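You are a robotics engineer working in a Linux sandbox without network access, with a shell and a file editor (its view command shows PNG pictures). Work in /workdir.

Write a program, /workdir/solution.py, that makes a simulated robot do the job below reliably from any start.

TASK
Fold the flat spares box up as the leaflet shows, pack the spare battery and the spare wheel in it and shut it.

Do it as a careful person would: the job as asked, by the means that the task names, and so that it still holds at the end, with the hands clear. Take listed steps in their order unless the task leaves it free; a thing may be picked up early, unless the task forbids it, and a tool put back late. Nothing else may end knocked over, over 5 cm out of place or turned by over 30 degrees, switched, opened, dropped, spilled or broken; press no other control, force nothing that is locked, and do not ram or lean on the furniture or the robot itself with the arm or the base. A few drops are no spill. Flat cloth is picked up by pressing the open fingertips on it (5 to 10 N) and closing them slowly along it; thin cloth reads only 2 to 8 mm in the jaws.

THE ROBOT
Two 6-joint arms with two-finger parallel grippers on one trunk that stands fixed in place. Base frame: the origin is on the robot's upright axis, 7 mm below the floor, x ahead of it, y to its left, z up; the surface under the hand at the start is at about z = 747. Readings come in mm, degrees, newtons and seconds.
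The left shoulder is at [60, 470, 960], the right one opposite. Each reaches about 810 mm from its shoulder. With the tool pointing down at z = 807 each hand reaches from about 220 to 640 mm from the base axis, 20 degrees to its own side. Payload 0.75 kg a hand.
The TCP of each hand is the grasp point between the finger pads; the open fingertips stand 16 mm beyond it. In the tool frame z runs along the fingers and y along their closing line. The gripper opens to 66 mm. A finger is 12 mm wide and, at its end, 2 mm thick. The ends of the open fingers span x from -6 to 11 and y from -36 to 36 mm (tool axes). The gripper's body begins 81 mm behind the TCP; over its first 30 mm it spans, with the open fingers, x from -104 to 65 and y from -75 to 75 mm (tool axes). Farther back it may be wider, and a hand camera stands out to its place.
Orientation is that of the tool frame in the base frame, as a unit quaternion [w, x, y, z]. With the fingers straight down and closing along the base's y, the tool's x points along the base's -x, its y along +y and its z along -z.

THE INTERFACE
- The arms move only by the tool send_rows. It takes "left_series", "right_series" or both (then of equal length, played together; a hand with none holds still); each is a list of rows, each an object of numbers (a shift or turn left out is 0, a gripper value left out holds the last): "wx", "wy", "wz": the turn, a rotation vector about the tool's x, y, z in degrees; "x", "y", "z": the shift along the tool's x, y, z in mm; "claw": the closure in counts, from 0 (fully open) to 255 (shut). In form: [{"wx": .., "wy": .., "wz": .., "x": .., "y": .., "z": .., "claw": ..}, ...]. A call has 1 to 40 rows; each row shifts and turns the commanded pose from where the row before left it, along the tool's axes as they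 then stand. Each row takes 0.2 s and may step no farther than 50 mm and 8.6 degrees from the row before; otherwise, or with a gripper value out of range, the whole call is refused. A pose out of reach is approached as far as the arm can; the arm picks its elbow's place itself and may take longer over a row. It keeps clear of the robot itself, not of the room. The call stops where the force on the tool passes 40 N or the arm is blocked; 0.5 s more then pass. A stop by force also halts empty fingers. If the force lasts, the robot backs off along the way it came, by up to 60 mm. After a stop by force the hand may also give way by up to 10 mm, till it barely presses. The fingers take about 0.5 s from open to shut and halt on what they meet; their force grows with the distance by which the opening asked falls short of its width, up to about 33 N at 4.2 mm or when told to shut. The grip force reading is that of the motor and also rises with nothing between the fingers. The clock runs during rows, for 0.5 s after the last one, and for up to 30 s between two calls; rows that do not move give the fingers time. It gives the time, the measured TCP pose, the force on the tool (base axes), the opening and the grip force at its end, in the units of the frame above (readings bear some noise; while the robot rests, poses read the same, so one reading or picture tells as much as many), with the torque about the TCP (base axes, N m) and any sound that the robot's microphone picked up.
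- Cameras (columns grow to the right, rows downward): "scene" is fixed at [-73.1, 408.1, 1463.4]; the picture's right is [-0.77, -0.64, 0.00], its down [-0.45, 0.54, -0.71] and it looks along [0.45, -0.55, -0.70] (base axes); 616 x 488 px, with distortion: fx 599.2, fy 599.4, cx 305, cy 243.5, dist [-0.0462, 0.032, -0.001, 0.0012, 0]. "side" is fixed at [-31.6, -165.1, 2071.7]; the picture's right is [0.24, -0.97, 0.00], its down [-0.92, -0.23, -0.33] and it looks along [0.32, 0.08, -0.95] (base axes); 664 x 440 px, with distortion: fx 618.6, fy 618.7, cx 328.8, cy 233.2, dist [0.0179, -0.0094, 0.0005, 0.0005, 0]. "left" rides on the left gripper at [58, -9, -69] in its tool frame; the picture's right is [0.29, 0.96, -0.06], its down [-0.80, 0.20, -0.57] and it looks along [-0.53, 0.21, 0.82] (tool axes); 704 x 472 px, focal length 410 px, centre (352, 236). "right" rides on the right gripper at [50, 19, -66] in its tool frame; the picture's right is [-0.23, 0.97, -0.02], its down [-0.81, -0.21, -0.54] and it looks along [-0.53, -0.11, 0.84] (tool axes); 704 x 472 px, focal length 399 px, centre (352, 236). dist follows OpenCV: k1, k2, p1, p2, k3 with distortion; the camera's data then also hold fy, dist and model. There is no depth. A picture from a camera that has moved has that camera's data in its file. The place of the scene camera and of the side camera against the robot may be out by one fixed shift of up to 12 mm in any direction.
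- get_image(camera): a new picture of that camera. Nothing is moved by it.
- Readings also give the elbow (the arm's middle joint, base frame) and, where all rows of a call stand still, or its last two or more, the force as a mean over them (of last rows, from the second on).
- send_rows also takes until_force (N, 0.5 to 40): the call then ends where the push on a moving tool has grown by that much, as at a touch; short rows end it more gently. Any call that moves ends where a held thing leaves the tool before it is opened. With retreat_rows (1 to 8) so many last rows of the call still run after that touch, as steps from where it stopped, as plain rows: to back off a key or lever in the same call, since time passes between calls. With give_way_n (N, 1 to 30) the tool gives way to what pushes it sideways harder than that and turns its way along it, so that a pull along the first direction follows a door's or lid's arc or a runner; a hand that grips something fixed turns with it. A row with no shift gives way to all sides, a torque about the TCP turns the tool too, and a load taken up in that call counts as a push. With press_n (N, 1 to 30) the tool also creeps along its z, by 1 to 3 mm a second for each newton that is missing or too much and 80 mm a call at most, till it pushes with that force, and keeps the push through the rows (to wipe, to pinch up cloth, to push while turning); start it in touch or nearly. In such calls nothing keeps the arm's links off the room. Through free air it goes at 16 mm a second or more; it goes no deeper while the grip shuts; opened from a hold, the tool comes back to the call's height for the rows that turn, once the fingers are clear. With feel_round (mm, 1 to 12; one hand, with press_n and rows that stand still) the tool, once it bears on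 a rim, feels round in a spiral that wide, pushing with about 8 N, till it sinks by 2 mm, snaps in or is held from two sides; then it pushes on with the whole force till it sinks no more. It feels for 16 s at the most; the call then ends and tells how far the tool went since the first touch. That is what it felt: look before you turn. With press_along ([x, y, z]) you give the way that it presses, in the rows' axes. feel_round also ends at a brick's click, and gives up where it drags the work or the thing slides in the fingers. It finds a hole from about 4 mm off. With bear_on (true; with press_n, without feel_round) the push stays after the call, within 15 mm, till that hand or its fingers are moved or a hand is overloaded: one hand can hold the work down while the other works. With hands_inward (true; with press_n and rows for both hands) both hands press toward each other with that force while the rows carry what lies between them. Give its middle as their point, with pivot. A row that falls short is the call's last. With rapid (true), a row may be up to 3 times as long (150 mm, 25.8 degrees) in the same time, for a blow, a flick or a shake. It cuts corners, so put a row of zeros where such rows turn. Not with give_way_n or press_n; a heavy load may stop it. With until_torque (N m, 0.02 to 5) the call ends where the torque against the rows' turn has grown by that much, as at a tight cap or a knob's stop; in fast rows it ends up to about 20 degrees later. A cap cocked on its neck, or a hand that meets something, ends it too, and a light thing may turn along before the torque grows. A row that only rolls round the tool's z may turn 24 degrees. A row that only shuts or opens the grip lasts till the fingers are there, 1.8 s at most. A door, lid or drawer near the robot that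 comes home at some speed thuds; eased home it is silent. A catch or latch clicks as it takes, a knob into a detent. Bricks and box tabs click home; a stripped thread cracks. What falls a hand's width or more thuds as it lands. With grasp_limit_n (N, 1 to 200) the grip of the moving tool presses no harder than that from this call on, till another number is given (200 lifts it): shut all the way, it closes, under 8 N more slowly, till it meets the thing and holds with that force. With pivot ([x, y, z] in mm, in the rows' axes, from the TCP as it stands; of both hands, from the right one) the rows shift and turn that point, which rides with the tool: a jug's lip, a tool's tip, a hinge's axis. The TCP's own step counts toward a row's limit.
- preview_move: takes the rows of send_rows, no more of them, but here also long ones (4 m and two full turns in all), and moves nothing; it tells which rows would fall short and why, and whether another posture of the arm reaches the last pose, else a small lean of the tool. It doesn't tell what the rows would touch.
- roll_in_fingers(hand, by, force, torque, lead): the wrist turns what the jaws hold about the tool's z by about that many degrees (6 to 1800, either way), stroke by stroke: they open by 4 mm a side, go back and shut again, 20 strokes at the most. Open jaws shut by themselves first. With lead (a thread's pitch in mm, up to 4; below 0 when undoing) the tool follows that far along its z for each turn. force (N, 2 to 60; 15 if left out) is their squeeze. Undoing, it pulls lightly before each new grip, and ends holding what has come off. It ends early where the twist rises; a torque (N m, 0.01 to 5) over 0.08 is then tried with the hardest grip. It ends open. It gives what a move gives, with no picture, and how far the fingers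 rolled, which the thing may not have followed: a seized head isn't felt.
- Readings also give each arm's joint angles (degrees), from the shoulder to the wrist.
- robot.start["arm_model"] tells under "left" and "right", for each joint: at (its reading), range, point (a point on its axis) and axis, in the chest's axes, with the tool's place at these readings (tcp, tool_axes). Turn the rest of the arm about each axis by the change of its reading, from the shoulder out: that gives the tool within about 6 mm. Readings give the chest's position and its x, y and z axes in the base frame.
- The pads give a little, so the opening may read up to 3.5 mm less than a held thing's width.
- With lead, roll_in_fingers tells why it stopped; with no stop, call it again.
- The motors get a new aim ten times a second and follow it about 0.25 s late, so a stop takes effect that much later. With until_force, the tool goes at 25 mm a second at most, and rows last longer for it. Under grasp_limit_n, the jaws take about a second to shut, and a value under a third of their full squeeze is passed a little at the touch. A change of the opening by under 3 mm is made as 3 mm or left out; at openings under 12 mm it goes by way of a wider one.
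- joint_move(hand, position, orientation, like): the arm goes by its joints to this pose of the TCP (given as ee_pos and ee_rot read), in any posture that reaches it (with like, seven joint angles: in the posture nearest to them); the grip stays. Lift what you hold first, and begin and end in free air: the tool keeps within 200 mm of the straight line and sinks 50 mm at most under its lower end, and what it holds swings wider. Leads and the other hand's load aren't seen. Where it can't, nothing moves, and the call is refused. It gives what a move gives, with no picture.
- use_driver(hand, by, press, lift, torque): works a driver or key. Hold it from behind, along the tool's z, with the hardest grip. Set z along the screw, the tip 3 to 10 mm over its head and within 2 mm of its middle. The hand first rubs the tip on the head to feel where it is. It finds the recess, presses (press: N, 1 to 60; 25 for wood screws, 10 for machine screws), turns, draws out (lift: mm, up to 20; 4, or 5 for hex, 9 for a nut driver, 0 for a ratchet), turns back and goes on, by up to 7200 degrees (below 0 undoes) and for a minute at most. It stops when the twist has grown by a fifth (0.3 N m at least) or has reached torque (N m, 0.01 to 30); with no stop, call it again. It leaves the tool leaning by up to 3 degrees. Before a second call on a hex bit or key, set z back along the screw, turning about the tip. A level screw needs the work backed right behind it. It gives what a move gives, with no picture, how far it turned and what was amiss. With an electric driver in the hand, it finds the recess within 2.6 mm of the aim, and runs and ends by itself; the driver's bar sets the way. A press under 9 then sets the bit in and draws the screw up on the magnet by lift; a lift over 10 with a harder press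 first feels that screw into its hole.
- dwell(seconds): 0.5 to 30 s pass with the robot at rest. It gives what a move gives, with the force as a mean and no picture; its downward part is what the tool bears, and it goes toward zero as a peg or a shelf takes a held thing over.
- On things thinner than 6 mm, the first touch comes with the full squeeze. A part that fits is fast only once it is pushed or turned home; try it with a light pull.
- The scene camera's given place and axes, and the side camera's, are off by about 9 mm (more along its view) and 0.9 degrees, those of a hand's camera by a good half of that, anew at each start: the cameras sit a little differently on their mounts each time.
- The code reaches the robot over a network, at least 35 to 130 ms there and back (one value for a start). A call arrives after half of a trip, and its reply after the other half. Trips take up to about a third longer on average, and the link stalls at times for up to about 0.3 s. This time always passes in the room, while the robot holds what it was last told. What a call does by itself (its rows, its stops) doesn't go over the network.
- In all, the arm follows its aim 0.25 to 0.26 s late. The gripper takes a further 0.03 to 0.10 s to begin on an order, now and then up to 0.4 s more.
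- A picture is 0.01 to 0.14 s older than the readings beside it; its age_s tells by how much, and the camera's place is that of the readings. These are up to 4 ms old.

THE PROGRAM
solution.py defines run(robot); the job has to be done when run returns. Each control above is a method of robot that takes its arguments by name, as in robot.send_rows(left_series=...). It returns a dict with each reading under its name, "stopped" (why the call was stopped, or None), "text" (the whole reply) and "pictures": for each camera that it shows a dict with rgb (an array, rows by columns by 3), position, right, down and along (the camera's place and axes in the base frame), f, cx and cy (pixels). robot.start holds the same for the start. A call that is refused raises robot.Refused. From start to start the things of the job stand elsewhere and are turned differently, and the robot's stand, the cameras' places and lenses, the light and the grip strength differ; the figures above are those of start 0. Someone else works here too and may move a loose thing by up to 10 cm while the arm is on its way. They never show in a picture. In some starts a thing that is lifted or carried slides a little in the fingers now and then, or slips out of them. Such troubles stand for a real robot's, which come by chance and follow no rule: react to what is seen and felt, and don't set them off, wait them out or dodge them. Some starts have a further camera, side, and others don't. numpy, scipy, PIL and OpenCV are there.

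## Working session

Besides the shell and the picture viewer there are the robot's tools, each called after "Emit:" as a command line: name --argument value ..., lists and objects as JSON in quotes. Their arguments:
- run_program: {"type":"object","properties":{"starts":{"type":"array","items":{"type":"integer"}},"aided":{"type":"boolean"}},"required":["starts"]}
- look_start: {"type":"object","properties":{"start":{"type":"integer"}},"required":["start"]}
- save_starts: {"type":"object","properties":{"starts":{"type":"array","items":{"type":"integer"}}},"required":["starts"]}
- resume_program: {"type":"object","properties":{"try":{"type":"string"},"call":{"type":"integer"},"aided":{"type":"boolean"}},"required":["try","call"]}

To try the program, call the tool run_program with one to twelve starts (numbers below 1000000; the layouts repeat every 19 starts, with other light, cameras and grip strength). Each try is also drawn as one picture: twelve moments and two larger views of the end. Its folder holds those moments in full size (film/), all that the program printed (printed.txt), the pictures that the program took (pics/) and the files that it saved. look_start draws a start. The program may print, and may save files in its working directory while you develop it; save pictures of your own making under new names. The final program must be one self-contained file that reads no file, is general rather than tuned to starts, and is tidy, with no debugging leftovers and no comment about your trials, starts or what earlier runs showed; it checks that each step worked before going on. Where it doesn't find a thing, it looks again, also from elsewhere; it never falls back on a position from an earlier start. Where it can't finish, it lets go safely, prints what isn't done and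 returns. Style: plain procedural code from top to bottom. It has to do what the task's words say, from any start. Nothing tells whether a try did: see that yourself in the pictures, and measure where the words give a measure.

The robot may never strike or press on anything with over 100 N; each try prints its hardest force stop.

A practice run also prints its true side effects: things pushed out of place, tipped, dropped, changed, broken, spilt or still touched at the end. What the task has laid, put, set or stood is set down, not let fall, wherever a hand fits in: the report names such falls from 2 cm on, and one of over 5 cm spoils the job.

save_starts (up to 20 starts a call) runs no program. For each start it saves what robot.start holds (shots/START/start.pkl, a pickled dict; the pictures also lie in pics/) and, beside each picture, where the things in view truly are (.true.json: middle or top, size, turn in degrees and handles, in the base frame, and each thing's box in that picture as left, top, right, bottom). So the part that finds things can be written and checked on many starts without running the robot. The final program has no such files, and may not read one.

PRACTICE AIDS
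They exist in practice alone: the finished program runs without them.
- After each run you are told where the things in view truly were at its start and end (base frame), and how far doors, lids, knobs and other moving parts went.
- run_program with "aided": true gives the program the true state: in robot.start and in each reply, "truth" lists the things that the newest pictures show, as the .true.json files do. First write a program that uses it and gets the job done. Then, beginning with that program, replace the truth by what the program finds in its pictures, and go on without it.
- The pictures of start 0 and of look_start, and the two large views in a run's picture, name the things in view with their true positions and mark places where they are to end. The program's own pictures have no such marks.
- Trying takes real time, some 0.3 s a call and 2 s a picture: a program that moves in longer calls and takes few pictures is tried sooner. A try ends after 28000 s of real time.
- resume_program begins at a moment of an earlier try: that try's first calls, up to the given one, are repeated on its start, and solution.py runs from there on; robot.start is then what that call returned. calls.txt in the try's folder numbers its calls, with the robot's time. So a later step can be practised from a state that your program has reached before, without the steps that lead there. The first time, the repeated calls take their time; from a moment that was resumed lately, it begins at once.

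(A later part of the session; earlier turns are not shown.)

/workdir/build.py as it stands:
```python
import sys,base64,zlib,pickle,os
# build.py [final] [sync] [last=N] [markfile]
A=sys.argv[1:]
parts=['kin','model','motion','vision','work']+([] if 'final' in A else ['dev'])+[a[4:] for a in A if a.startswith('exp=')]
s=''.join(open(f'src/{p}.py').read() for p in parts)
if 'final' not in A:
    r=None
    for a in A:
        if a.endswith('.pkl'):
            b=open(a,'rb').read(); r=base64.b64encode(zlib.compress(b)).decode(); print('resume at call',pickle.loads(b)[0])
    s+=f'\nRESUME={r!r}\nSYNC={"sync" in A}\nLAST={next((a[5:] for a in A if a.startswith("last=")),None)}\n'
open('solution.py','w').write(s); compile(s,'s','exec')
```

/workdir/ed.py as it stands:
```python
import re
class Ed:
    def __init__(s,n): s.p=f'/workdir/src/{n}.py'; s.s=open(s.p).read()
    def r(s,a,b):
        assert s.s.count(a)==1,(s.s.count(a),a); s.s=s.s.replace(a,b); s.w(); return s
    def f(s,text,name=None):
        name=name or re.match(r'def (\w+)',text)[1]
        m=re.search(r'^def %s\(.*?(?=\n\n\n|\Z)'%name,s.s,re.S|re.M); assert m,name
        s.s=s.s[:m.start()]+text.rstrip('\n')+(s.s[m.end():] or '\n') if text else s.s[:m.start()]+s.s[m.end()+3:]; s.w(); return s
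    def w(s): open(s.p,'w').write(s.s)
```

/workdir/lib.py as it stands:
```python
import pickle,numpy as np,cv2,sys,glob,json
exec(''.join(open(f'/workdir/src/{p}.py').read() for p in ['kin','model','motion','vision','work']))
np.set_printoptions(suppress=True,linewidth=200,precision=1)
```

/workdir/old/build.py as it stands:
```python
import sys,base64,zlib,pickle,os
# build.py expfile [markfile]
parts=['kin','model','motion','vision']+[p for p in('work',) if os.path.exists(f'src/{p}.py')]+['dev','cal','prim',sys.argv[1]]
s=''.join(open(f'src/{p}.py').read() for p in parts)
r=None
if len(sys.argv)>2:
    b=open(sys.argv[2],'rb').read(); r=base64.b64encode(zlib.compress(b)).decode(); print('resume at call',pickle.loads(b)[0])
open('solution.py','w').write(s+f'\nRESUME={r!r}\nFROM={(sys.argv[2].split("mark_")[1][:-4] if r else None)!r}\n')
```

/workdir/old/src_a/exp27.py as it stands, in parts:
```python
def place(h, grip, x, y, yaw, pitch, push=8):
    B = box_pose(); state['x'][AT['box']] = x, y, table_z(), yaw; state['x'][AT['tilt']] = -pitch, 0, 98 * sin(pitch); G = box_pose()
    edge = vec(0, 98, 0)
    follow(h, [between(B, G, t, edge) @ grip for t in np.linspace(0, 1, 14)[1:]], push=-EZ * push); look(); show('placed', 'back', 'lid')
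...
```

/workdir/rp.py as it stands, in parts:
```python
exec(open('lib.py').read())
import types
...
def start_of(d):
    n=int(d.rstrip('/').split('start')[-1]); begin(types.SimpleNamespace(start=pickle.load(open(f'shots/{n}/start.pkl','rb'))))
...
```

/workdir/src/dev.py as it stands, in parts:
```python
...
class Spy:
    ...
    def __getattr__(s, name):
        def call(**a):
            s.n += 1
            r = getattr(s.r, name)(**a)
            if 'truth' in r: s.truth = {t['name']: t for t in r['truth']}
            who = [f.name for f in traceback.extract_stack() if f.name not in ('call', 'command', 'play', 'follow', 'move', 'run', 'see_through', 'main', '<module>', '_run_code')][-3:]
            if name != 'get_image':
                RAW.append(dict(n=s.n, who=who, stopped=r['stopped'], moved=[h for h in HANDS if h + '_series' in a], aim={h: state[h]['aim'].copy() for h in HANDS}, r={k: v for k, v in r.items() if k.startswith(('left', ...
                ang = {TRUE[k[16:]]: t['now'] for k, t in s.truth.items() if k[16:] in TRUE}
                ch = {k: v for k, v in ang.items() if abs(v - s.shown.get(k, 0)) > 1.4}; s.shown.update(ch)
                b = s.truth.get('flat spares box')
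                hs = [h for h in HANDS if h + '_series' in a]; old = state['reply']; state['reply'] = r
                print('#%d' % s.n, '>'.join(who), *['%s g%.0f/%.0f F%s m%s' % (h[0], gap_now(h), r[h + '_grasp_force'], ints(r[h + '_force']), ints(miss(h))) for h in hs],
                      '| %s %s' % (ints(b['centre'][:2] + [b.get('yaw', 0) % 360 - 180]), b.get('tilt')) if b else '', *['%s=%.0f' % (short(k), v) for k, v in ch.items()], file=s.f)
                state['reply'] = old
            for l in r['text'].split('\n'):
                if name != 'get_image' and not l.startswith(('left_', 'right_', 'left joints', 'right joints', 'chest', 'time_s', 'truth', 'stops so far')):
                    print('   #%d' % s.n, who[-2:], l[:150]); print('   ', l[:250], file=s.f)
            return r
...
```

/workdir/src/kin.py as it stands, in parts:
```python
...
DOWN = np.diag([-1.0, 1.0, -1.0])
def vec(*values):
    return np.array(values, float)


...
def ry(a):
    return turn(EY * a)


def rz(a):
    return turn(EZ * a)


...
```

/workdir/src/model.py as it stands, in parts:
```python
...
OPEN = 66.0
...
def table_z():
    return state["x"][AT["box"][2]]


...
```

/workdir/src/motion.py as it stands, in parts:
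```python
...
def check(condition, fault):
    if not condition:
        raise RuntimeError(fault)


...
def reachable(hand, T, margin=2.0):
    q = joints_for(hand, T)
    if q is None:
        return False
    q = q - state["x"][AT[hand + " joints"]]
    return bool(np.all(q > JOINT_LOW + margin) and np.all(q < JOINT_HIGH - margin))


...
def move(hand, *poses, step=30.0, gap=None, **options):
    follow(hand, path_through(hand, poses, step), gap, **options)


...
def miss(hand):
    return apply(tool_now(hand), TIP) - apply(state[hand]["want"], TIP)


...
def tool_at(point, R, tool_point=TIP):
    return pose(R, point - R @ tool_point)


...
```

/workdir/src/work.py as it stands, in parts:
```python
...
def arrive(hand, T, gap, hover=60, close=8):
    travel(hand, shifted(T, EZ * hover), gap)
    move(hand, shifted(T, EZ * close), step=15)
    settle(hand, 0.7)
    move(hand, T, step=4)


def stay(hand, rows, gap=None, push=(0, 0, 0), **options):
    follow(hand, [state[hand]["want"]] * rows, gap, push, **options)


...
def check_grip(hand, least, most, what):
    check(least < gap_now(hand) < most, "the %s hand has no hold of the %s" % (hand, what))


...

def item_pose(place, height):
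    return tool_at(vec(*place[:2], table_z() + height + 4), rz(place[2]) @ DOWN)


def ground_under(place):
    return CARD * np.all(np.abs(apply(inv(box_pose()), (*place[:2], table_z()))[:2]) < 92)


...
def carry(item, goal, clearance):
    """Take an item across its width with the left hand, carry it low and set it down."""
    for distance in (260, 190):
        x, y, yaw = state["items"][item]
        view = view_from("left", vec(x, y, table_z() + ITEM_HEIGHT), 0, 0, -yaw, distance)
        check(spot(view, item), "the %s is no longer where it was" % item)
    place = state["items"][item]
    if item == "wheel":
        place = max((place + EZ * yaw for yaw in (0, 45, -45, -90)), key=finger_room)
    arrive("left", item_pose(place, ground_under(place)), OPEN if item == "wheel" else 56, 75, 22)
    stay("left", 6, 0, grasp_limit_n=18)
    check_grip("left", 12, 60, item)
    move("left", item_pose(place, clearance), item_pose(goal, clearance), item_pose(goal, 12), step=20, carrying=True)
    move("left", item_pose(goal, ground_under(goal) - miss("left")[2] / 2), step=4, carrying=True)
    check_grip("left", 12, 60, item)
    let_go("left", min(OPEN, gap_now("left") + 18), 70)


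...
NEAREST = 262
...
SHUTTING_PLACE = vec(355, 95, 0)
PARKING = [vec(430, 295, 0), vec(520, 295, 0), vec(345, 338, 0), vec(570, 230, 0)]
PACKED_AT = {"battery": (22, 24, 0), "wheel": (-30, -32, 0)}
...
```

View /workdir/m.png

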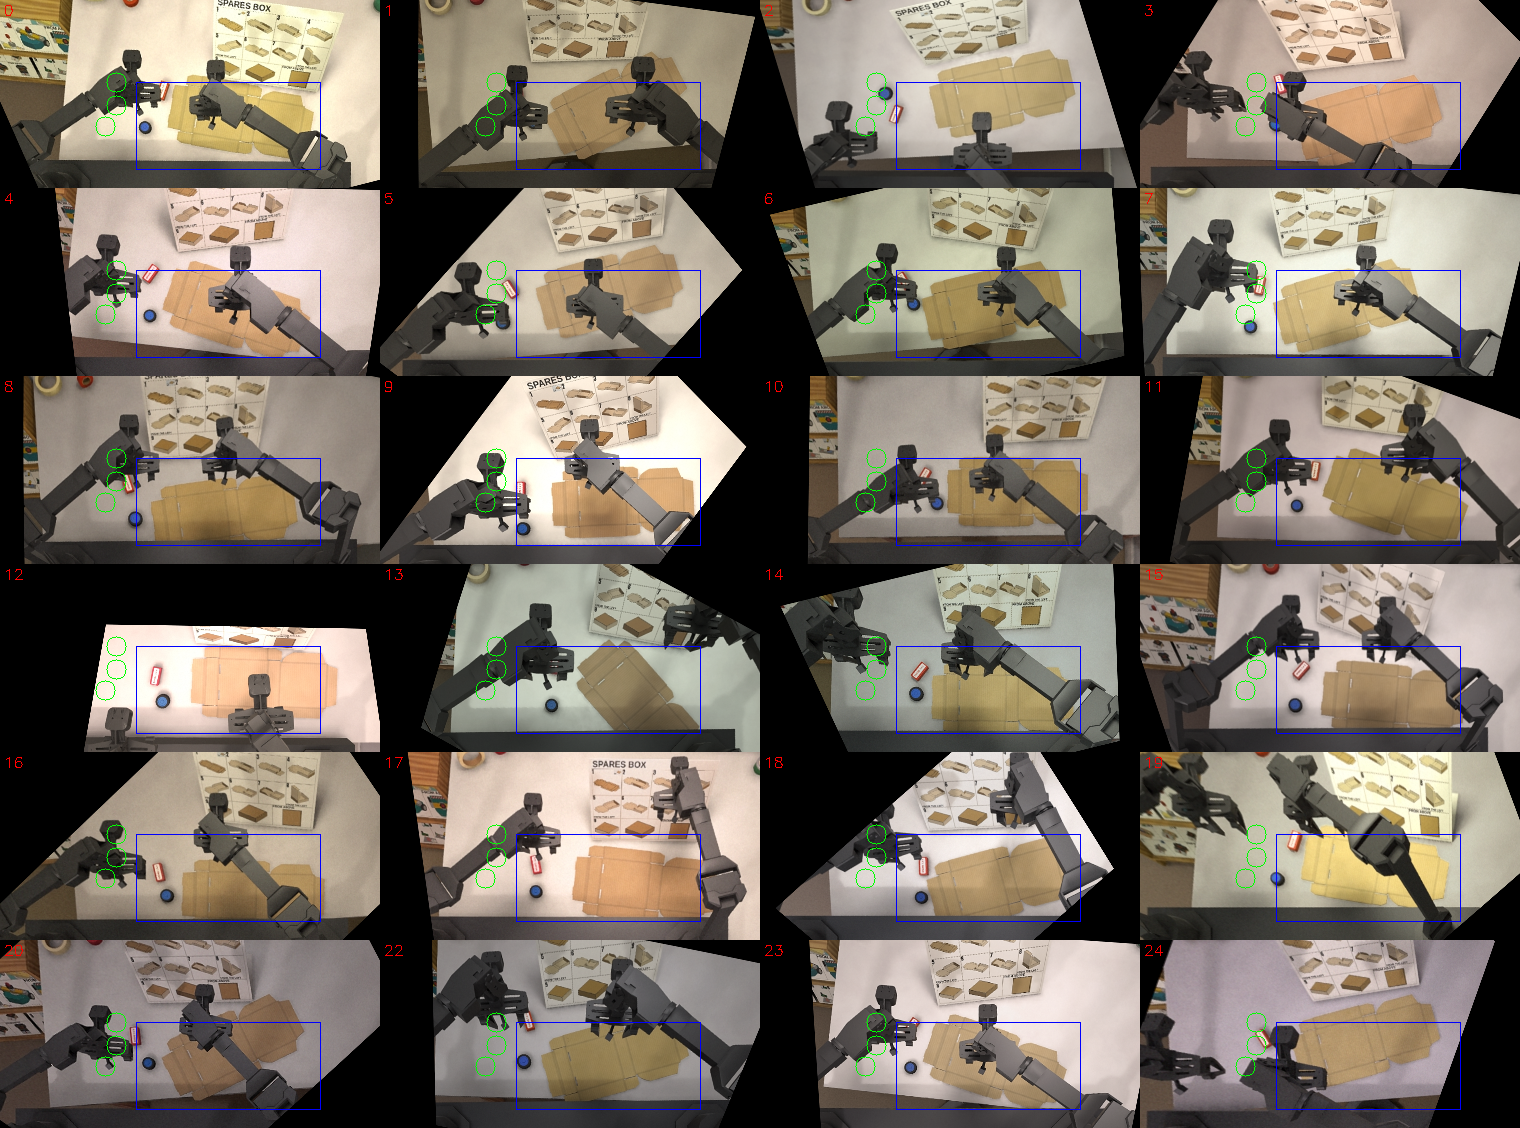

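```bash
cd /workdir && python3 - <<'E'
from ed import *
e=Ed('work')
e.r('''def item_pose(place, height):
    return tool_at(vec(*place[:2], table_z() + height + 4), rz(place[2]) @ DOWN)
''','''def item_pose(place, height, lean=0.0):
    return tool_at(vec(*place[:2], table_z() + height + 4), rz(place[2]) @ ry(lean) @ DOWN)
''')
e.r('''    arrive("left", item_pose(place, ground_under(place)), OPEN if item == "wheel" else 56, 75, 22)
    stay("left", 6, 0, grasp_limit_n=18)
    check_grip("left", 12, 60, item)
    move("left", item_pose(place, clearance), item_pose(goal, clearance), item_pose(goal, 12), step=20, carrying=True)
    move("left", item_pose(goal, ground_under(goal) - miss("left")[2] / 2), step=4, carrying=True)
''','''    lean = np.interp(place[0], [NEAREST - 45, NEAREST], [20, 0])
    arrive("left", item_pose(place, ground_under(place), lean), OPEN if item == "wheel" else 56, 75, 22)
    check(miss("left")[2] < 9, "a finger has come down on the " + item)
    stay("left", 6, 0, grasp_limit_n=18)
    check_grip("left", 12, 60, item)
    way = [item_pose(*stop, lean) for stop in ((place, clearance), (goal, clearance), (goal, 12))]
    move("left", *way, step=20, carrying=True)
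    move("left", item_pose(goal, ground_under(goal) - miss("left")[2] / 2, lean), step=4, carrying=True)
''')
e.r(', vec(345, 338, 0), vec(570, 230, 0)]',', vec(345, 338, 0)]')
e=Ed('dev')
e.r('''            for l in r['text'].split('\\n'):''','''            lf = s.truth.get('spares box leaflet')
            if lf:
                old = s.known.get('leaf', (0, lf['centre']))
                if np.abs(np.subtract(old[1], lf['centre'])).max() > 0.6: print('   LEAFLET moved between #%d and #%d' % (old[0], s.n), who, old[1], lf['centre'])
                s.known['leaf'] = (s.n, lf['centre'])
            for l in r['text'].split('\\n'):''')
E
python3 - <<'E'
exec(open('/workdir/rp.py').read().replace("'lib.py'","'/workdir/lib.py'"))
import os; os.chdir('/workdir'); start_of('x_start9')
for p in PARKING+[vec(380,125,0)]:
    print(p,[reachable('left',item_pose(p,h,l)) for h in (0,60) for l in (0,10,20)])
print([reachable('left',item_pose(vec(200,y,0),h,20)) for y in (50,200,350) for h in (0,75)])
E
cd /workdir; python3 build.py
```

```text
[430. 295.   0.] [True, True, True, True, True, True]
[520. 295.   0.] [True, True, True, True, True, True]
[345. 338.   0.] [True, True, True, True, True, True]
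[380. 125.   0.] [True, True, True, True, True, True]
[True, True, True, True, True, True]
```

Emit:
run_program --starts '[57,55,66,51,59,46]' --aided true

```text
start 57: the program ran to its end; ended at 1800 s after 846 calls; force stops 0; side effects: none; picture: runs/071_start57/film.png
truly, at the start (base frame, mm): flat spares box middle [379.0, -110.0, 748.0], turned 171.0 degrees; spare battery middle [469.0, 117.0, 756.0], turned -18.0 degrees; flat spares box inside top [378.0, -112.0, 750.0], turned 171.0 degrees; spare wheel middle [322.0, 185.0, 756.0], turned -71.0 degrees; flat spares box inner wall middle [407.0, 63.0, 748.0], turned to 0.0 degrees (shut 90.0, open 0.0); flat spares box right front ear middle [285.0, 29.0, 748.0], turned to -0.0 degrees (shut 90.0, open 0.0); flat spares box wall top middle [403.0, 36.0, 748.0], turned to -0.0 degrees (shut 90.0, open 0.0); flat spares box front wall middle [398.0, 9.0, 748.0], turned to -0.0 degrees (shut 90.0, open 0.0); flat spares box right side middle [265.0, -91.0, 748.0], turned to 0.0 degrees (shut 90.0, open 0.0); flat spares box right back ear middle [245.0, -210.0, 748.0], turned to 0.0 degrees (shut 90.0, open 0.0); flat spares box left front ear middle [513.0, -8.0, 748.0], turned to -0.0 degrees (shut 90.0, open 0.0); flat spares box back wall middle [359.0, -229.0, 748.0], turned to -0.0 degrees (shut 90.0, open 0.0); flat spares box right lid wing middle [236.0, -329.0, 748.0], turned to 0.0 degrees (shut 90.0, open 0.0); flat spares box left side middle [493.0, -129.0, 748.0], turned to 0.0 degrees (shut 90.0, open 0.0); flat spares box lid middle [340.0, -343.0, 748.0], turned to 0.0 degrees (shut 90.0, open 0.0); flat spares box left back ear middle [473.0, -248.0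, 748.0], turned to 0.0 degrees (shut 90.0, open 0.0)
truly, at the end (base frame, mm): flat spares box middle [358.0, 105.0, 748.0], turned -179.0 degrees; spare battery middle [381.0, 128.0, 759.0], turned 1.0 degrees; flat spares box inside top [358.0, 103.0, 750.0], turned -179.0 degrees; spare wheel middle [330.0, 68.0, 759.0], turned -71.0 degrees; flat spares box wall top middle [356.0, 199.0, 796.0], turned to 90.7 degrees (shut 90.0, open 0.0); spares box leaflet middle [593.0, -300.0, 879.0], turned -97.0 degrees; flat spares box front wall middle [356.0, 202.0, 772.0], turned to 89.4 degrees (shut 90.0, open 0.0); flat spares box inner wall middle [356.0, 195.0, 773.0], turned to 88.5 degrees (shut 90.0, open 0.0); flat spares box right front ear middle [294.0, 198.0, 773.0], turned to 89.6 degrees (shut 90.0, open 0.0); flat spares box lid flap middle [356.0, 190.0, 776.0], turned to 86.9 degrees (shut 90.0, open 0.0); flat spares box left front ear middle [418.0, 200.0, 772.0], turned to 89.6 degrees (shut 90.0, open 0.0); flat spares box lid middle [358.0, 98.0, 796.0], turned to 92.8 degrees (shut 90.0, open 0.0); flat spares box right lid wing middle [271.0, 100.0, 777.0], turned to 90.8 degrees (shut 90.0, open 0.0); flat spares box right side middle [266.0, 104.0, 772.0], turned to 89.6 degrees (shut 90.0, open 0.0); flat spares box left lid wing middle [442.0, 103.0, 777.0], turned to 97.2 degrees (shut 90.0, open 0.0); flat spares box left side middle [449.0, 107.0, 772.0], turned to 89.8 degrees (shut 90.0, open 0.0)
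truly, parts that move: flat spares box inner wall turns from 90 (shut) to 0 (open) degrees: 0 at the start, 0 to 109.1 on the way, 88.5 at the end; flat spares box right front ear turns from 90 (shut) to 0 (open) degrees: -0 at the start, -43.2 to 143.4 on the way, 89.6 at the end; flat spares box wall top turns from 90 (shut) to 0 (open) degrees: -0 at the start, -0 to 97.7 on the way, 90.7 at the end; flat spares box front wall turns from 90 (shut) to 0 (open) degrees: -0 at the start, -0.3 to 90.5 on the way, 89.4 at the end; flat spares box right side turns from 90 (shut) to 0 (open) degrees: 0 at the start, -3.2 to 150.3 on the way, 89.6 at the end; flat spares box right back ear turns from 90 (shut) to 0 (open) degrees: 0 at the start, -43.5 to 153.6 on the way, 90.6 at the end; flat spares box left front ear turns from 90 (shut) to 0 (open) degrees: -0 at the start, -45.6 to 156.1 on the way, 89.6 at the end; flat spares box back wall turns from 90 (shut) to 0 (open) degrees: -0 at the start, -7.8 to 90.6 on the way, 87.6 at the end

start 55: the program ran to its end; ended at 1703 s after 809 calls; force stops 0; side effects: none; picture: runs/071_start55/film.png
truly, at the start (base frame, mm): flat spares box middle [326.0, -220.0, 746.0], turned 174.0 degrees; spare battery middle [397.0, 127.0, 754.0], turned 10.0 degrees; flat spares box inside top [326.0, -222.0, 748.0], turned 174.0 degrees; spare wheel middle [291.0, 127.0, 754.0], turned -79.0 degrees; flat spares box inner wall middle [345.0, -46.0, 746.0], turned to 0.0 degrees (shut 90.0, open 0.0); flat spares box wall top middle [342.0, -73.0, 746.0], turned to -0.0 degrees (shut 90.0, open 0.0); flat spares box back wall middle [313.0, -340.0, 746.0], turned to -0.0 degrees (shut 90.0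, open 0.0); flat spares box front wall middle [339.0, -100.0, 746.0], turned to -0.0 degrees (shut 90.0, open 0.0); flat spares box left back ear middle [428.0, -352.0, 746.0], turned to 0.0 degrees (shut 90.0, open 0.0); flat spares box left side middle [441.0, -233.0, 746.0], turned to 0.0 degrees (shut 90.0, open 0.0); flat spares box right front ear middle [224.0, -86.0, 746.0], turned to -0.0 degrees (shut 90.0, open 0.0); flat spares box left front ear middle [454.0, -111.0, 746.0], turned to -0.0 degrees (shut 90.0, open 0.0); spares box leaflet middle [591.0, -304.0, 877.0], turned -91.0 degrees; flat spares box right back ear middle [199.0, -327.0, 746.0], turned to 0.0 degrees (shut 90.0, open 0.0); flat spares box right side middle [211.0, -208.0, 746.0], turned to 0.0 degrees (shut 90.0, open 0.0); flat spares box lid middle [301.0, -455.0, 746.0], turned to 0.0 degrees (shut 90.0, open 0.0)
truly, at the end (base frame, mm): flat spares box middle [356.0, 104.0, 746.0], turned -179.0 degrees; spare battery middle [378.0, 126.0, 757.0], turned 0.0 degrees; flat spares box inside top [356.0, 102.0, 748.0], turned -179.0 degrees; spare wheel middle [325.0, 66.0, 757.0], turned -79.0 degrees; flat spares box wall top middle [356.0, 198.0, 795.0], turned to 86.8 degrees (shut 90.0, open 0.0); spares box leaflet middle [594.0, -304.0, 877.0], turned -91.0 degrees; flat spares box front wall middle [356.0, 201.0, 770.0], turned to 89.4 degrees (shut 90.0, open 0.0); flat spares box inner wall middle [356.0, 194.0, 771.0], turned to 92.3 degrees (shut 90.0, open 0.0); flat spares box lid flap middle [356.0, 189.0, 774.0], turned to 86.9 degrees (shut 90.0, open 0.0); flat spares box right front ear middle [293.0, 197.0, 771.0], turned to 89.6 degrees (shut 90.0, open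 0.0); flat spares box left front ear middle [418.0, 198.0, 771.0], turned to 89.6 degrees (shut 90.0, open 0.0); flat spares box lid middle [357.0, 97.0, 794.0], turned to 92.8 degrees (shut 90.0, open 0.0); flat spares box right lid wing middle [270.0, 99.0, 775.0], turned to 91.7 degrees (shut 90.0, open 0.0); flat spares box right side middle [265.0, 103.0, 770.0], turned to 89.3 degrees (shut 90.0, open 0.0); flat spares box left lid wing middle [443.0, 101.0, 775.0], turned to 92.8 degrees (shut 90.0, open 0.0); flat spares box left side middle [448.0, 105.0, 770.0], turned to 89.3 degrees (shut 90.0, open 0.0)
truly, parts that move: flat spares box inner wall turns from 90 (shut) to 0 (open) degrees: 0 at the start, -0.1 to 110 on the way, 92.3 at the end; flat spares box wall top turns from 90 (shut) to 0 (open) degrees: -0 at the start, -0.2 to 97.5 on the way, 86.8 at the end; flat spares box back wall turns from 90 (shut) to 0 (open) degrees: -0 at the start, -6.7 to 90.5 on the way, 87.4 at the end; flat spares box front wall turns from 90 (shut) to 0 (open) degrees: -0 at the start, -0.1 to 90.5 on the way, 89.4 at the end; flat spares box left back ear turns from 90 (shut) to 0 (open) degrees: 0 at the start, -52.6 to 154.1 on the way, 89.6 at the end; flat spares box left side turns from 90 (shut) to 0 (open) degrees: 0 at the start, -1.8 to 153 on the way, 89.3 at the end; flat spares box right front ear turns from 90 (shut) to 0 (open) degrees: -0 at the start, -48 to 145.6 on the way, 89.6 at the end; flat spares box left front ear turns from 90 (shut) to 0 (open) degrees: -0 at the start, -52.8 to 156 on the way, 89.6 at the end

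start 66: the program ran to its end; ended at 1720 s after 810 calls; force stops 0; side effects: none; picture: runs/071_start66/film.png
truly, at the start (base frame, mm): flat spares box middle [346.0, -122.0, 735.0], turned -178.0 degrees; spare battery middle [390.0, 200.0, 743.0], turned 0.0 degrees; flat spares box inside top [346.0, -123.0, 737.0], turned -178.0 degrees; spare wheel middle [240.0, 191.0, 743.0], turned -111.0 degrees; flat spares box inner wall middle [339.0, 53.0, 735.0], turned to 0.0 degrees (shut 90.0, open 0.0); flat spares box wall top middle [340.0, 26.0, 735.0], turned to -0.0 degrees (shut 90.0, open 0.0); flat spares box right side middle [230.0, -126.0, 735.0], turned to 0.0 degrees (shut 90.0, open 0.0); flat spares box front wall middle [341.0, -1.0, 735.0], turned to -0.0 degrees (shut 90.0, open 0.0); flat spares box left side middle [462.0, -117.0, 735.0], turned to 0.0 degrees (shut 90.0, open 0.0); flat spares box back wall middle [351.0, -242.0, 735.0], turned to -0.0 degrees (shut 90.0, open 0.0); flat spares box left front ear middle [457.0, 5.0, 735.0], turned to -0.0 degrees (shut 90.0, open 0.0); flat spares box right front ear middle [226.0, -4.0, 735.0], turned to -0.0 degrees (shut 90.0, open 0.0); flat spares box right back ear middle [235.0, -246.0, 735.0], turned to 0.0 degrees (shut 90.0, open 0.0); flat spares box left back ear middle [466.0, -237.0, 735.0], turned to 0.0 degrees (shut 90.0, open 0.0); spares box leaflet middle [658.0, -121.0, 867.0], turned -76.0 degrees; flat spares box lid middle [355.0, -358.0, 735.0], turned to 0.0 degrees (shut 90.0, open 0.0)
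truly, at the end (base frame, mm): flat spares box middle [354.0, 104.0, 735.0], turned 180.0 degrees; spare battery middle [377.0, 127.0, 746.0], turned -1.0 degrees; flat spares box inside top [354.0, 102.0, 737.0], turned 180.0 degrees; spare wheel middle [324.0, 69.0, 746.0], turned -111.0 degrees; flat spares box wall top middle [355.0, 197.0, 784.0], turned to 85.6 degrees (shut 90.0, open 0.0); flat spares box front wall middle [355.0, 201.0, 760.0], turned to 89.4 degrees (shut 90.0, open 0.0); flat spares box inner wall middle [355.0, 194.0, 760.0], turned to 93.5 degrees (shut 90.0, open 0.0); flat spares box lid flap middle [355.0, 190.0, 763.0], turned to 89.2 degrees (shut 90.0, open 0.0); flat spares box right front ear middle [292.0, 198.0, 760.0], turned to 89.6 degrees (shut 90.0, open 0.0); flat spares box left front ear middle [417.0, 197.0, 760.0], turned to 89.6 degrees (shut 90.0, open 0.0); flat spares box lid middle [354.0, 98.0, 783.0], turned to 90.8 degrees (shut 90.0, open 0.0); flat spares box right lid wing middle [268.0, 102.0, 764.0], turned to 93.2 degrees (shut 90.0, open 0.0); flat spares box right side middle [262.0, 105.0, 760.0], turned to 89.4 degrees (shut 90.0, open 0.0); flat spares box left lid wing middle [441.0, 101.0, 764.0], turned to 90.8 degrees (shut 90.0, open 0.0); flat spares box left side middle [446.0, 103.0, 760.0], turned to 89.1 degrees (shut 90.0, open 0.0)
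truly, parts that move: flat spares box inner wall turns from 90 (shut) to 0 (open) degrees: 0 at the start, 0 to 109.3 on the way, 93.5 at the end; flat spares box wall top turns from 90 (shut) to 0 (open) degrees: -0 at the start, -0.1 to 97.5 on the way, 85.6 at the end; flat spares box right side turns from 90 (shut) to 0 (open) degrees: 0 at the start, -1.7 to 153 on the way, 89.4 at the end; flat spares box front wall turns from 90 (shut) to 0 (open) degrees: -0 at the start, -0.5 to 90.5 on the way, 89.4 at the end; flat spares box left side turns from 90 (shut) to 0 (open) degrees: 0 at the start, -1.6 to 154 on the way, 89.1 at the end; flat spares box back wall turns from 90 (shut) to 0 (open) degrees: -0 at the start, -7.2 to 90.5 on the way, 89.4 at the end; flat spares box left front ear turns from 90 (shut) to 0 (open) degrees: -0 at the start, -56.2 to 156 on the way, 89.6 at the end; flat spares box right front ear turns from 90 (shut) to 0 (open) degrees: -0 at the start, -53.3 to 143 on the way, 89.6 at the end

start 51: the program ran to its end; ended at 1807 s after 877 calls; force stops 0; side effects: none; picture: runs/071_start51/film.png
truly, at the start (base frame, mm): flat spares box middle [353.0, -229.0, 739.0], turned 131.0 degrees; spare battery middle [456.0, 53.0, 747.0], turned -10.0 degrees; flat spares box inside top [352.0, -230.0, 740.0], turned 131.0 degrees; spare wheel middle [294.0, 68.0, 746.0], turned -101.0 degrees; flat spares box right front ear middle [371.0, -62.0, 739.0], turned to -0.0 degrees (shut 90.0, open 0.0); flat spares box left side middle [429.0, -317.0, 739.0], turned to 0.0 degrees (shut 90.0, open 0.0); spares box leaflet middle [643.0, -308.0, 870.0], turned -101.0 degrees; flat spares box left back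 ear middle [337.0, -395.0, 739.0], turned to 0.0 degrees (shut 90.0, open 0.0); flat spares box left front ear middle [521.0, -237.0, 739.0], turned to -0.0 degrees (shut 90.0, open 0.0); flat spares box right side middle [278.0, -141.0, 739.0], turned to 0.0 degrees (shut 90.0, open 0.0); flat spares box inner wall middle [486.0, -115.0, 739.0], turned to 0.0 degrees (shut 90.0, open 0.0); flat spares box back wall middle [262.0, -308.0, 739.0], turned to -0.0 degrees (shut 90.0, open 0.0); flat spares box wall top middle [466.0, -133.0, 739.0], turned to -0.0 degrees (shut 90.0, open 0.0); flat spares box front wall middle [445.0, -150.0, 739.0], turned to -0.0 degrees (shut 90.0, open 0.0); flat spares box left lid wing middle [241.0, -466.0, 739.0], turned to 0.0 degrees (shut 90.0, open 0.0); flat spares box lid middle [174.0, -383.0, 739.0], turned to 0.0 degrees (shut 90.0, open 0.0)
truly, at the end (base frame, mm): flat spares box middle [359.0, 102.0, 739.0], turned -180.0 degrees; spare battery middle [386.0, 122.0, 750.0], turned 0.0 degrees; flat spares box inside top [359.0, 100.0, 740.0], turned -180.0 degrees; spare wheel middle [326.0, 65.0, 749.0], turned -101.0 degrees; flat spares box wall top middle [358.0, 196.0, 787.0], turned to 89.7 degrees (shut 90.0, open 0.0); flat spares box front wall middle [358.0, 199.0, 763.0], turned to 89.4 degrees (shut 90.0, open 0.0); flat spares box inner wall middle [358.0, 192.0, 763.0], turned to 89.5 degrees (shut 90.0, open 0.0); flat spares box lid flap middle [358.0, 187.0, 766.0], turned to 86.9 degrees (shut 90.0, open 0.0); flat spares box right front ear middle [296.0, 195.0, 763.0], turned to 89.6 degrees (shut 90.0, open 0.0); flat spares box left front ear middle [421.0, 196.0, 763.0], turned to 89.6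 degrees (shut 90.0, open 0.0); spares box leaflet middle [643.0, -308.0, 870.0], turned -101.0 degrees; flat spares box lid middle [359.0, 95.0, 786.0], turned to 92.7 degrees (shut 90.0, open 0.0); flat spares box right lid wing middle [272.0, 98.0, 768.0], turned to 92.5 degrees (shut 90.0, open 0.0); flat spares box right side middle [267.0, 102.0, 763.0], turned to 89.6 degrees (shut 90.0, open 0.0); flat spares box left lid wing middle [445.0, 99.0, 768.0], turned to 90.9 degrees (shut 90.0, open 0.0); flat spares box left side middle [450.0, 103.0, 763.0], turned to 89.5 degrees (shut 90.0, open 0.0)
truly, parts that move: flat spares box right front ear turns from 90 (shut) to 0 (open) degrees: -0 at the start, -45.6 to 145.3 on the way, 89.6 at the end; flat spares box left side turns from 90 (shut) to 0 (open) degrees: 0 at the start, -0.1 to 150.5 on the way, 89.5 at the end; flat spares box left back ear turns from 90 (shut) to 0 (open) degrees: 0 at the start, -44.3 to 156.2 on the way, 90 at the end; flat spares box left front ear turns from 90 (shut) to 0 (open) degrees: -0 at the start, -44.1 to 156.8 on the way, 89.6 at the end; flat spares box right side turns from 90 (shut) to 0 (open) degrees: 0 at the start, -0.1 to 150.9 on the way, 89.6 at the end; flat spares box inner wall turns from 90 (shut) to 0 (open) degrees: 0 at the start, 0 to 109.6 on the way, 89.5 at the end; flat spares box back wall turns from 90 (shut) to 0 (open) degrees: -0 at the start, -6.8 to 90.6 on the way, 87.4 at the end; flat spares box wall top turns from 90 (shut) to 0 (open) degrees: -0 at the start, -0 to 97.5 on the way, 89.7 at the end

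start 59: the program ran to its end; ended at 1750 s after 854 calls; force stops 0; side effects: none; picture: runs/071_start59/film.png
truly, at the start (base frame, mm): flat spares box middle [464.0, -113.0, 743.0], turned -167.0 degrees; spare battery middle [395.0, 226.0, 751.0], turned -21.0 degrees; flat spares box inside top [465.0, -115.0, 744.0], turned -167.0 degrees; spare wheel middle [477.0, 269.0, 751.0], turned -88.0 degrees; flat spares box right side middle [352.0, -138.0, 743.0], turned to 0.0 degrees (shut 90.0, open 0.0); flat spares box right front ear middle [325.0, -19.0, 743.0], turned to -0.0 degrees (shut 90.0, open 0.0); flat spares box right back ear middle [378.0, -256.0, 743.0], turned to 0.0 degrees (shut 90.0, open 0.0); flat spares box inner wall middle [426.0, 58.0, 743.0], turned to 0.0 degrees (shut 90.0, open 0.0); flat spares box wall top middle [432.0, 32.0, 743.0], turned to -0.0 degrees (shut 90.0, open 0.0); flat spares box front wall middle [438.0, 5.0, 743.0], turned to -0.0 degrees (shut 90.0, open 0.0); flat spares box back wall middle [491.0, -231.0, 743.0], turned to -0.0 degrees (shut 90.0, open 0.0); flat spares box right lid wing middle [414.0, -370.0, 743.0], turned to 0.0 degrees (shut 90.0, open 0.0); flat spares box left side middle [577.0, -88.0, 743.0], turned to 0.0 degrees (shut 90.0, open 0.0); flat spares box left front ear middle [550.0, 32.0, 743.0], turned to -0.0 degrees (shut 90.0, open 0.0); flat spares box lid middle [516.0, -343.0, 743.0], turned to 0.0 degrees (shut 90.0, open 0.0); flat spares box left back ear middle [603.0, -205.0, 743.0], turned to 0.0 degrees (shut 90.0, open 0.0)
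truly, at the end (base frame, mm): flat spares box middle [356.0, 103.0, 743.0], turned -179.0 degrees; spare battery middle [380.0, 123.0, 754.0], turned 2.0 degrees; flat spares box inside top [356.0, 101.0, 744.0], turned -179.0 degrees; spare wheel middle [324.0, 68.0, 754.0], turned -88.0 degrees; flat spares box wall top middle [354.0, 196.0, 791.0], turned to 88.4 degrees (shut 90.0, open 0.0); flat spares box front wall middle [354.0, 200.0, 767.0], turned to 89.4 degrees (shut 90.0, open 0.0); flat spares box inner wall middle [354.0, 193.0, 767.0], turned to 90.7 degrees (shut 90.0, open 0.0); flat spares box lid flap middle [354.0, 188.0, 770.0], turned to 86.9 degrees (shut 90.0, open 0.0); flat spares box right front ear middle [291.0, 195.0, 767.0], turned to 89.6 degrees (shut 90.0, open 0.0); flat spares box left front ear middle [417.0, 197.0, 767.0], turned to 89.6 degrees (shut 90.0, open 0.0); flat spares box lid middle [356.0, 96.0, 790.0], turned to 92.8 degrees (shut 90.0, open 0.0); flat spares box right lid wing middle [270.0, 97.0, 772.0], turned to 91.8 degrees (shut 90.0, open 0.0); flat spares box right side middle [264.0, 101.0, 767.0], turned to 89.3 degrees (shut 90.0, open 0.0); flat spares box left lid wing middle [441.0, 101.0, 772.0], turned to 97.0 degrees (shut 90.0, open 0.0); flat spares box left side middle [448.0, 105.0, 767.0], turned to 89.3 degrees (shut 90.0, open 0.0)
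truly, parts that move: flat spares box right side turns from 90 (shut) to 0 (open) degrees: 0 at the start, -1.7 to 149.3 on the way, 89.3 at the end; flat spares box right front ear turns from 90 (shut) to 0 (open) degrees: -0 at the start, -39.1 to 145.5 on the way, 89.6 at the end; flat spares box right back ear turns from 90 (shut) to 0 (open) degrees: 0 at the start, -39.4 to 155.9 on the way, 90.4 at the end; flat spares box inner wall turns from 90 (shut) to 0 (open) degrees: 0 at the start, 0 to 109.4 on the way, 90.7 at the end; flat spares box wall top turns from 90 (shut) to 0 (open) degrees: -0 at the start, -0 to 97.7 on the way, 88.4 at the end; flat spares box front wall turns from 90 (shut) to 0 (open) degrees: -0 at the start, -0.2 to 90.5 on the way, 89.4 at the end; flat spares box back wall turns from 90 (shut) to 0 (open) degrees: -0 at the start, -8.7 to 90.6 on the way, 87.5 at the end; flat spares box right lid wing turns from 90 (shut) to 0 (open) degrees: 0 at the start, 0 to 153.6 on the way, 91.8 at the end

start 46: the program ran to its end; ended at 1724 s after 785 calls; force stops 0; side effects: none; picture: runs/071_start46/film.png
truly, at the start (base frame, mm): flat spares box middle [292.0, -41.0, 751.0], turned -173.0 degrees; spare battery middle [422.0, 256.0, 759.0], turned 19.0 degrees; flat spares box inside top [293.0, -43.0, 753.0], turned -173.0 degrees; spare wheel middle [283.0, 226.0, 760.0], turned -91.0 degrees; flat spares box left side middle [407.0, -26.0, 751.0], turned to 0.0 degrees (shut 90.0, open 0.0); flat spares box left back ear middle [422.0, -146.0, 751.0], turned to 0.0 degrees (shut 90.0, open 0.0); flat spares box back wall middle [308.0, -161.0, 751.0], turned to -0.0 degrees (shut 90.0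, open 0.0); flat spares box left front ear middle [391.0, 95.0, 751.0], turned to -0.0 degrees (shut 90.0, open 0.0); flat spares box front wall middle [277.0, 79.0, 751.0], turned to -0.0 degrees (shut 90.0, open 0.0); flat spares box wall top middle [273.0, 106.0, 751.0], turned to -0.0 degrees (shut 90.0, open 0.0); flat spares box right side middle [178.0, -56.0, 751.0], turned to 0.0 degrees (shut 90.0, open 0.0); flat spares box inner wall middle [270.0, 133.0, 751.0], turned to 0.0 degrees (shut 90.0, open 0.0); flat spares box right back ear middle [193.0, -175.0, 751.0], turned to 0.0 degrees (shut 90.0, open 0.0); spares box leaflet middle [628.0, -43.0, 883.0], turned -86.0 degrees; flat spares box left lid wing middle [428.0, -265.0, 751.0], turned to 0.0 degrees (shut 90.0, open 0.0); flat spares box lid middle [322.0, -275.0, 751.0], turned to 0.0 degrees (shut 90.0, open 0.0)
truly, at the end (base frame, mm): flat spares box middle [352.0, 108.0, 751.0], turned -179.0 degrees; spare battery middle [379.0, 128.0, 762.0], turned 1.0 degrees; flat spares box inside top [352.0, 107.0, 753.0], turned -179.0 degrees; spare wheel middle [324.0, 72.0, 763.0], turned -91.0 degrees; flat spares box wall top middle [349.0, 202.0, 800.0], turned to 88.3 degrees (shut 90.0, open 0.0); flat spares box front wall middle [349.0, 205.0, 776.0], turned to 89.4 degrees (shut 90.0, open 0.0); flat spares box inner wall middle [350.0, 198.0, 776.0], turned to 90.8 degrees (shut 90.0, open 0.0); flat spares box lid flap middle [350.0, 193.0, 779.0], turned to 87.0 degrees (shut 90.0, open 0.0); flat spares box left front ear middle [412.0, 203.0, 776.0], turned to 89.6 degrees (shut 90.0, open 0.0); flat spares box lid middle [352.0, 101.0, 799.0], turned to 92.7 degrees (shut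 90.0, open 0.0); flat spares box right lid wing middle [265.0, 102.0, 780.0], turned to 91.3 degrees (shut 90.0, open 0.0); flat spares box right side middle [260.0, 106.0, 776.0], turned to 89.6 degrees (shut 90.0, open 0.0); flat spares box left lid wing middle [438.0, 106.0, 780.0], turned to 93.2 degrees (shut 90.0, open 0.0); flat spares box left side middle [443.0, 110.0, 776.0], turned to 89.3 degrees (shut 90.0, open 0.0)
truly, parts that move: flat spares box left side turns from 90 (shut) to 0 (open) degrees: 0 at the start, -0.1 to 150.5 on the way, 89.3 at the end; flat spares box left back ear turns from 90 (shut) to 0 (open) degrees: 0 at the start, -44.1 to 155.9 on the way, 90.9 at the end; flat spares box back wall turns from 90 (shut) to 0 (open) degrees: -0 at the start, -7.5 to 90.6 on the way, 87.5 at the end; flat spares box left front ear turns from 90 (shut) to 0 (open) degrees: -0 at the start, -43.9 to 156 on the way, 89.6 at the end; flat spares box front wall turns from 90 (shut) to 0 (open) degrees: -0 at the start, -0 to 90.5 on the way, 89.4 at the end; flat spares box wall top turns from 90 (shut) to 0 (open) degrees: -0 at the start, -0.1 to 97.4 on the way, 88.3 at the end; flat spares box right side turns from 90 (shut) to 0 (open) degrees: 0 at the start, 0 to 150.3 on the way, 89.6 at the end; flat spares box inner wall turns from 90 (shut) to 0 (open) degrees: 0 at the start, 0 to 109.7 on the way, 90.8 at the end
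```

```bash
cd /workdir && cat > nm.sh <<'E'
for d in runs/$1_*; do echo "## $d"; grep -E "Trying|stopped|heard|ERR|FAILED|LEAF|reach| [0-5][0-9]?% " $d/out.txt | grep -v "held thing left" | cut -c1-150; tail -2 $d/out.txt | head -1 | cut -c1-70; done
E
chmod +x nm.sh; ./nm.sh 071
```

```text
## runs/071_start46
   #417 ['lock_front', 'seat_tabs'] heard: click, click
 #779 70% (355,103,1) back=91(88) lid=90(93) flap=76(87) ffe=95(90)
## runs/071_start51
Trying to clear a place for folding: the left hand has no hold of the wheel.
   #494 ['lock_front', 'seat_tabs'] heard: click, click
 #871 64% (356,103,1) back=90 lid=90(93) flap=101(87) nfe=96(90) ffe=9
## runs/071_start55
   LEAFLET moved between #155 and #156 ['raise_side', 'drag_box', 'put_box'] [591.0, -304.0, 877.0] [592.0, -304.0, 877.0]
   LEAFLET moved between #156 and #157 ['drag_box', 'let_go', 'stay'] [592.0, -304.0, 877.0] [593.0, -304.0, 877.0]
   LEAFLET moved between #178 and #191 ['look', 'view_from', 'travel'] [593.0, -304.0, 877.0] [594.0, -304.0, 877.0]
   #412 ['lock_front', 'seat_tabs'] heard: click, click
Trying to pack the battery: the left hand has no hold of the battery.
 #803 63% (354,102,1) back=91(87) lid=89(93) flap=76(87) nfe=97(90) nw
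## runs/071_start57
   LEAFLET moved between #198 and #199 ['drag_box', 'let_go', 'stay'] [592.0, -300.0, 879.0] [593.0, -300.0, 879.0]
   #462 ['lock_front', 'seat_tabs'] heard: click, click
 #840 73% (356,102,0) back=91 lid=90(93) flap=97(87) nfe=96(90) ffe=97
## runs/071_start59
   #449 ['lock_front', 'seat_tabs'] heard: click, click
 #697 82% (354,99,0) ERR(4,1,0) nfe=97(90) ffe=88
 #848 73% (355,102,0) back=91 lid=90(93) flap=95(87) nfe=96(90)
## runs/071_start66
Trying to clear a place for folding: the left hand has no hold of the wheel.
   #434 ['lock_front', 'seat_tabs'] heard: click, click
 #804 67% (355,102,0) back=90 lid=91 flap=99(89) nfe=96(90) ffe=85(90)
```

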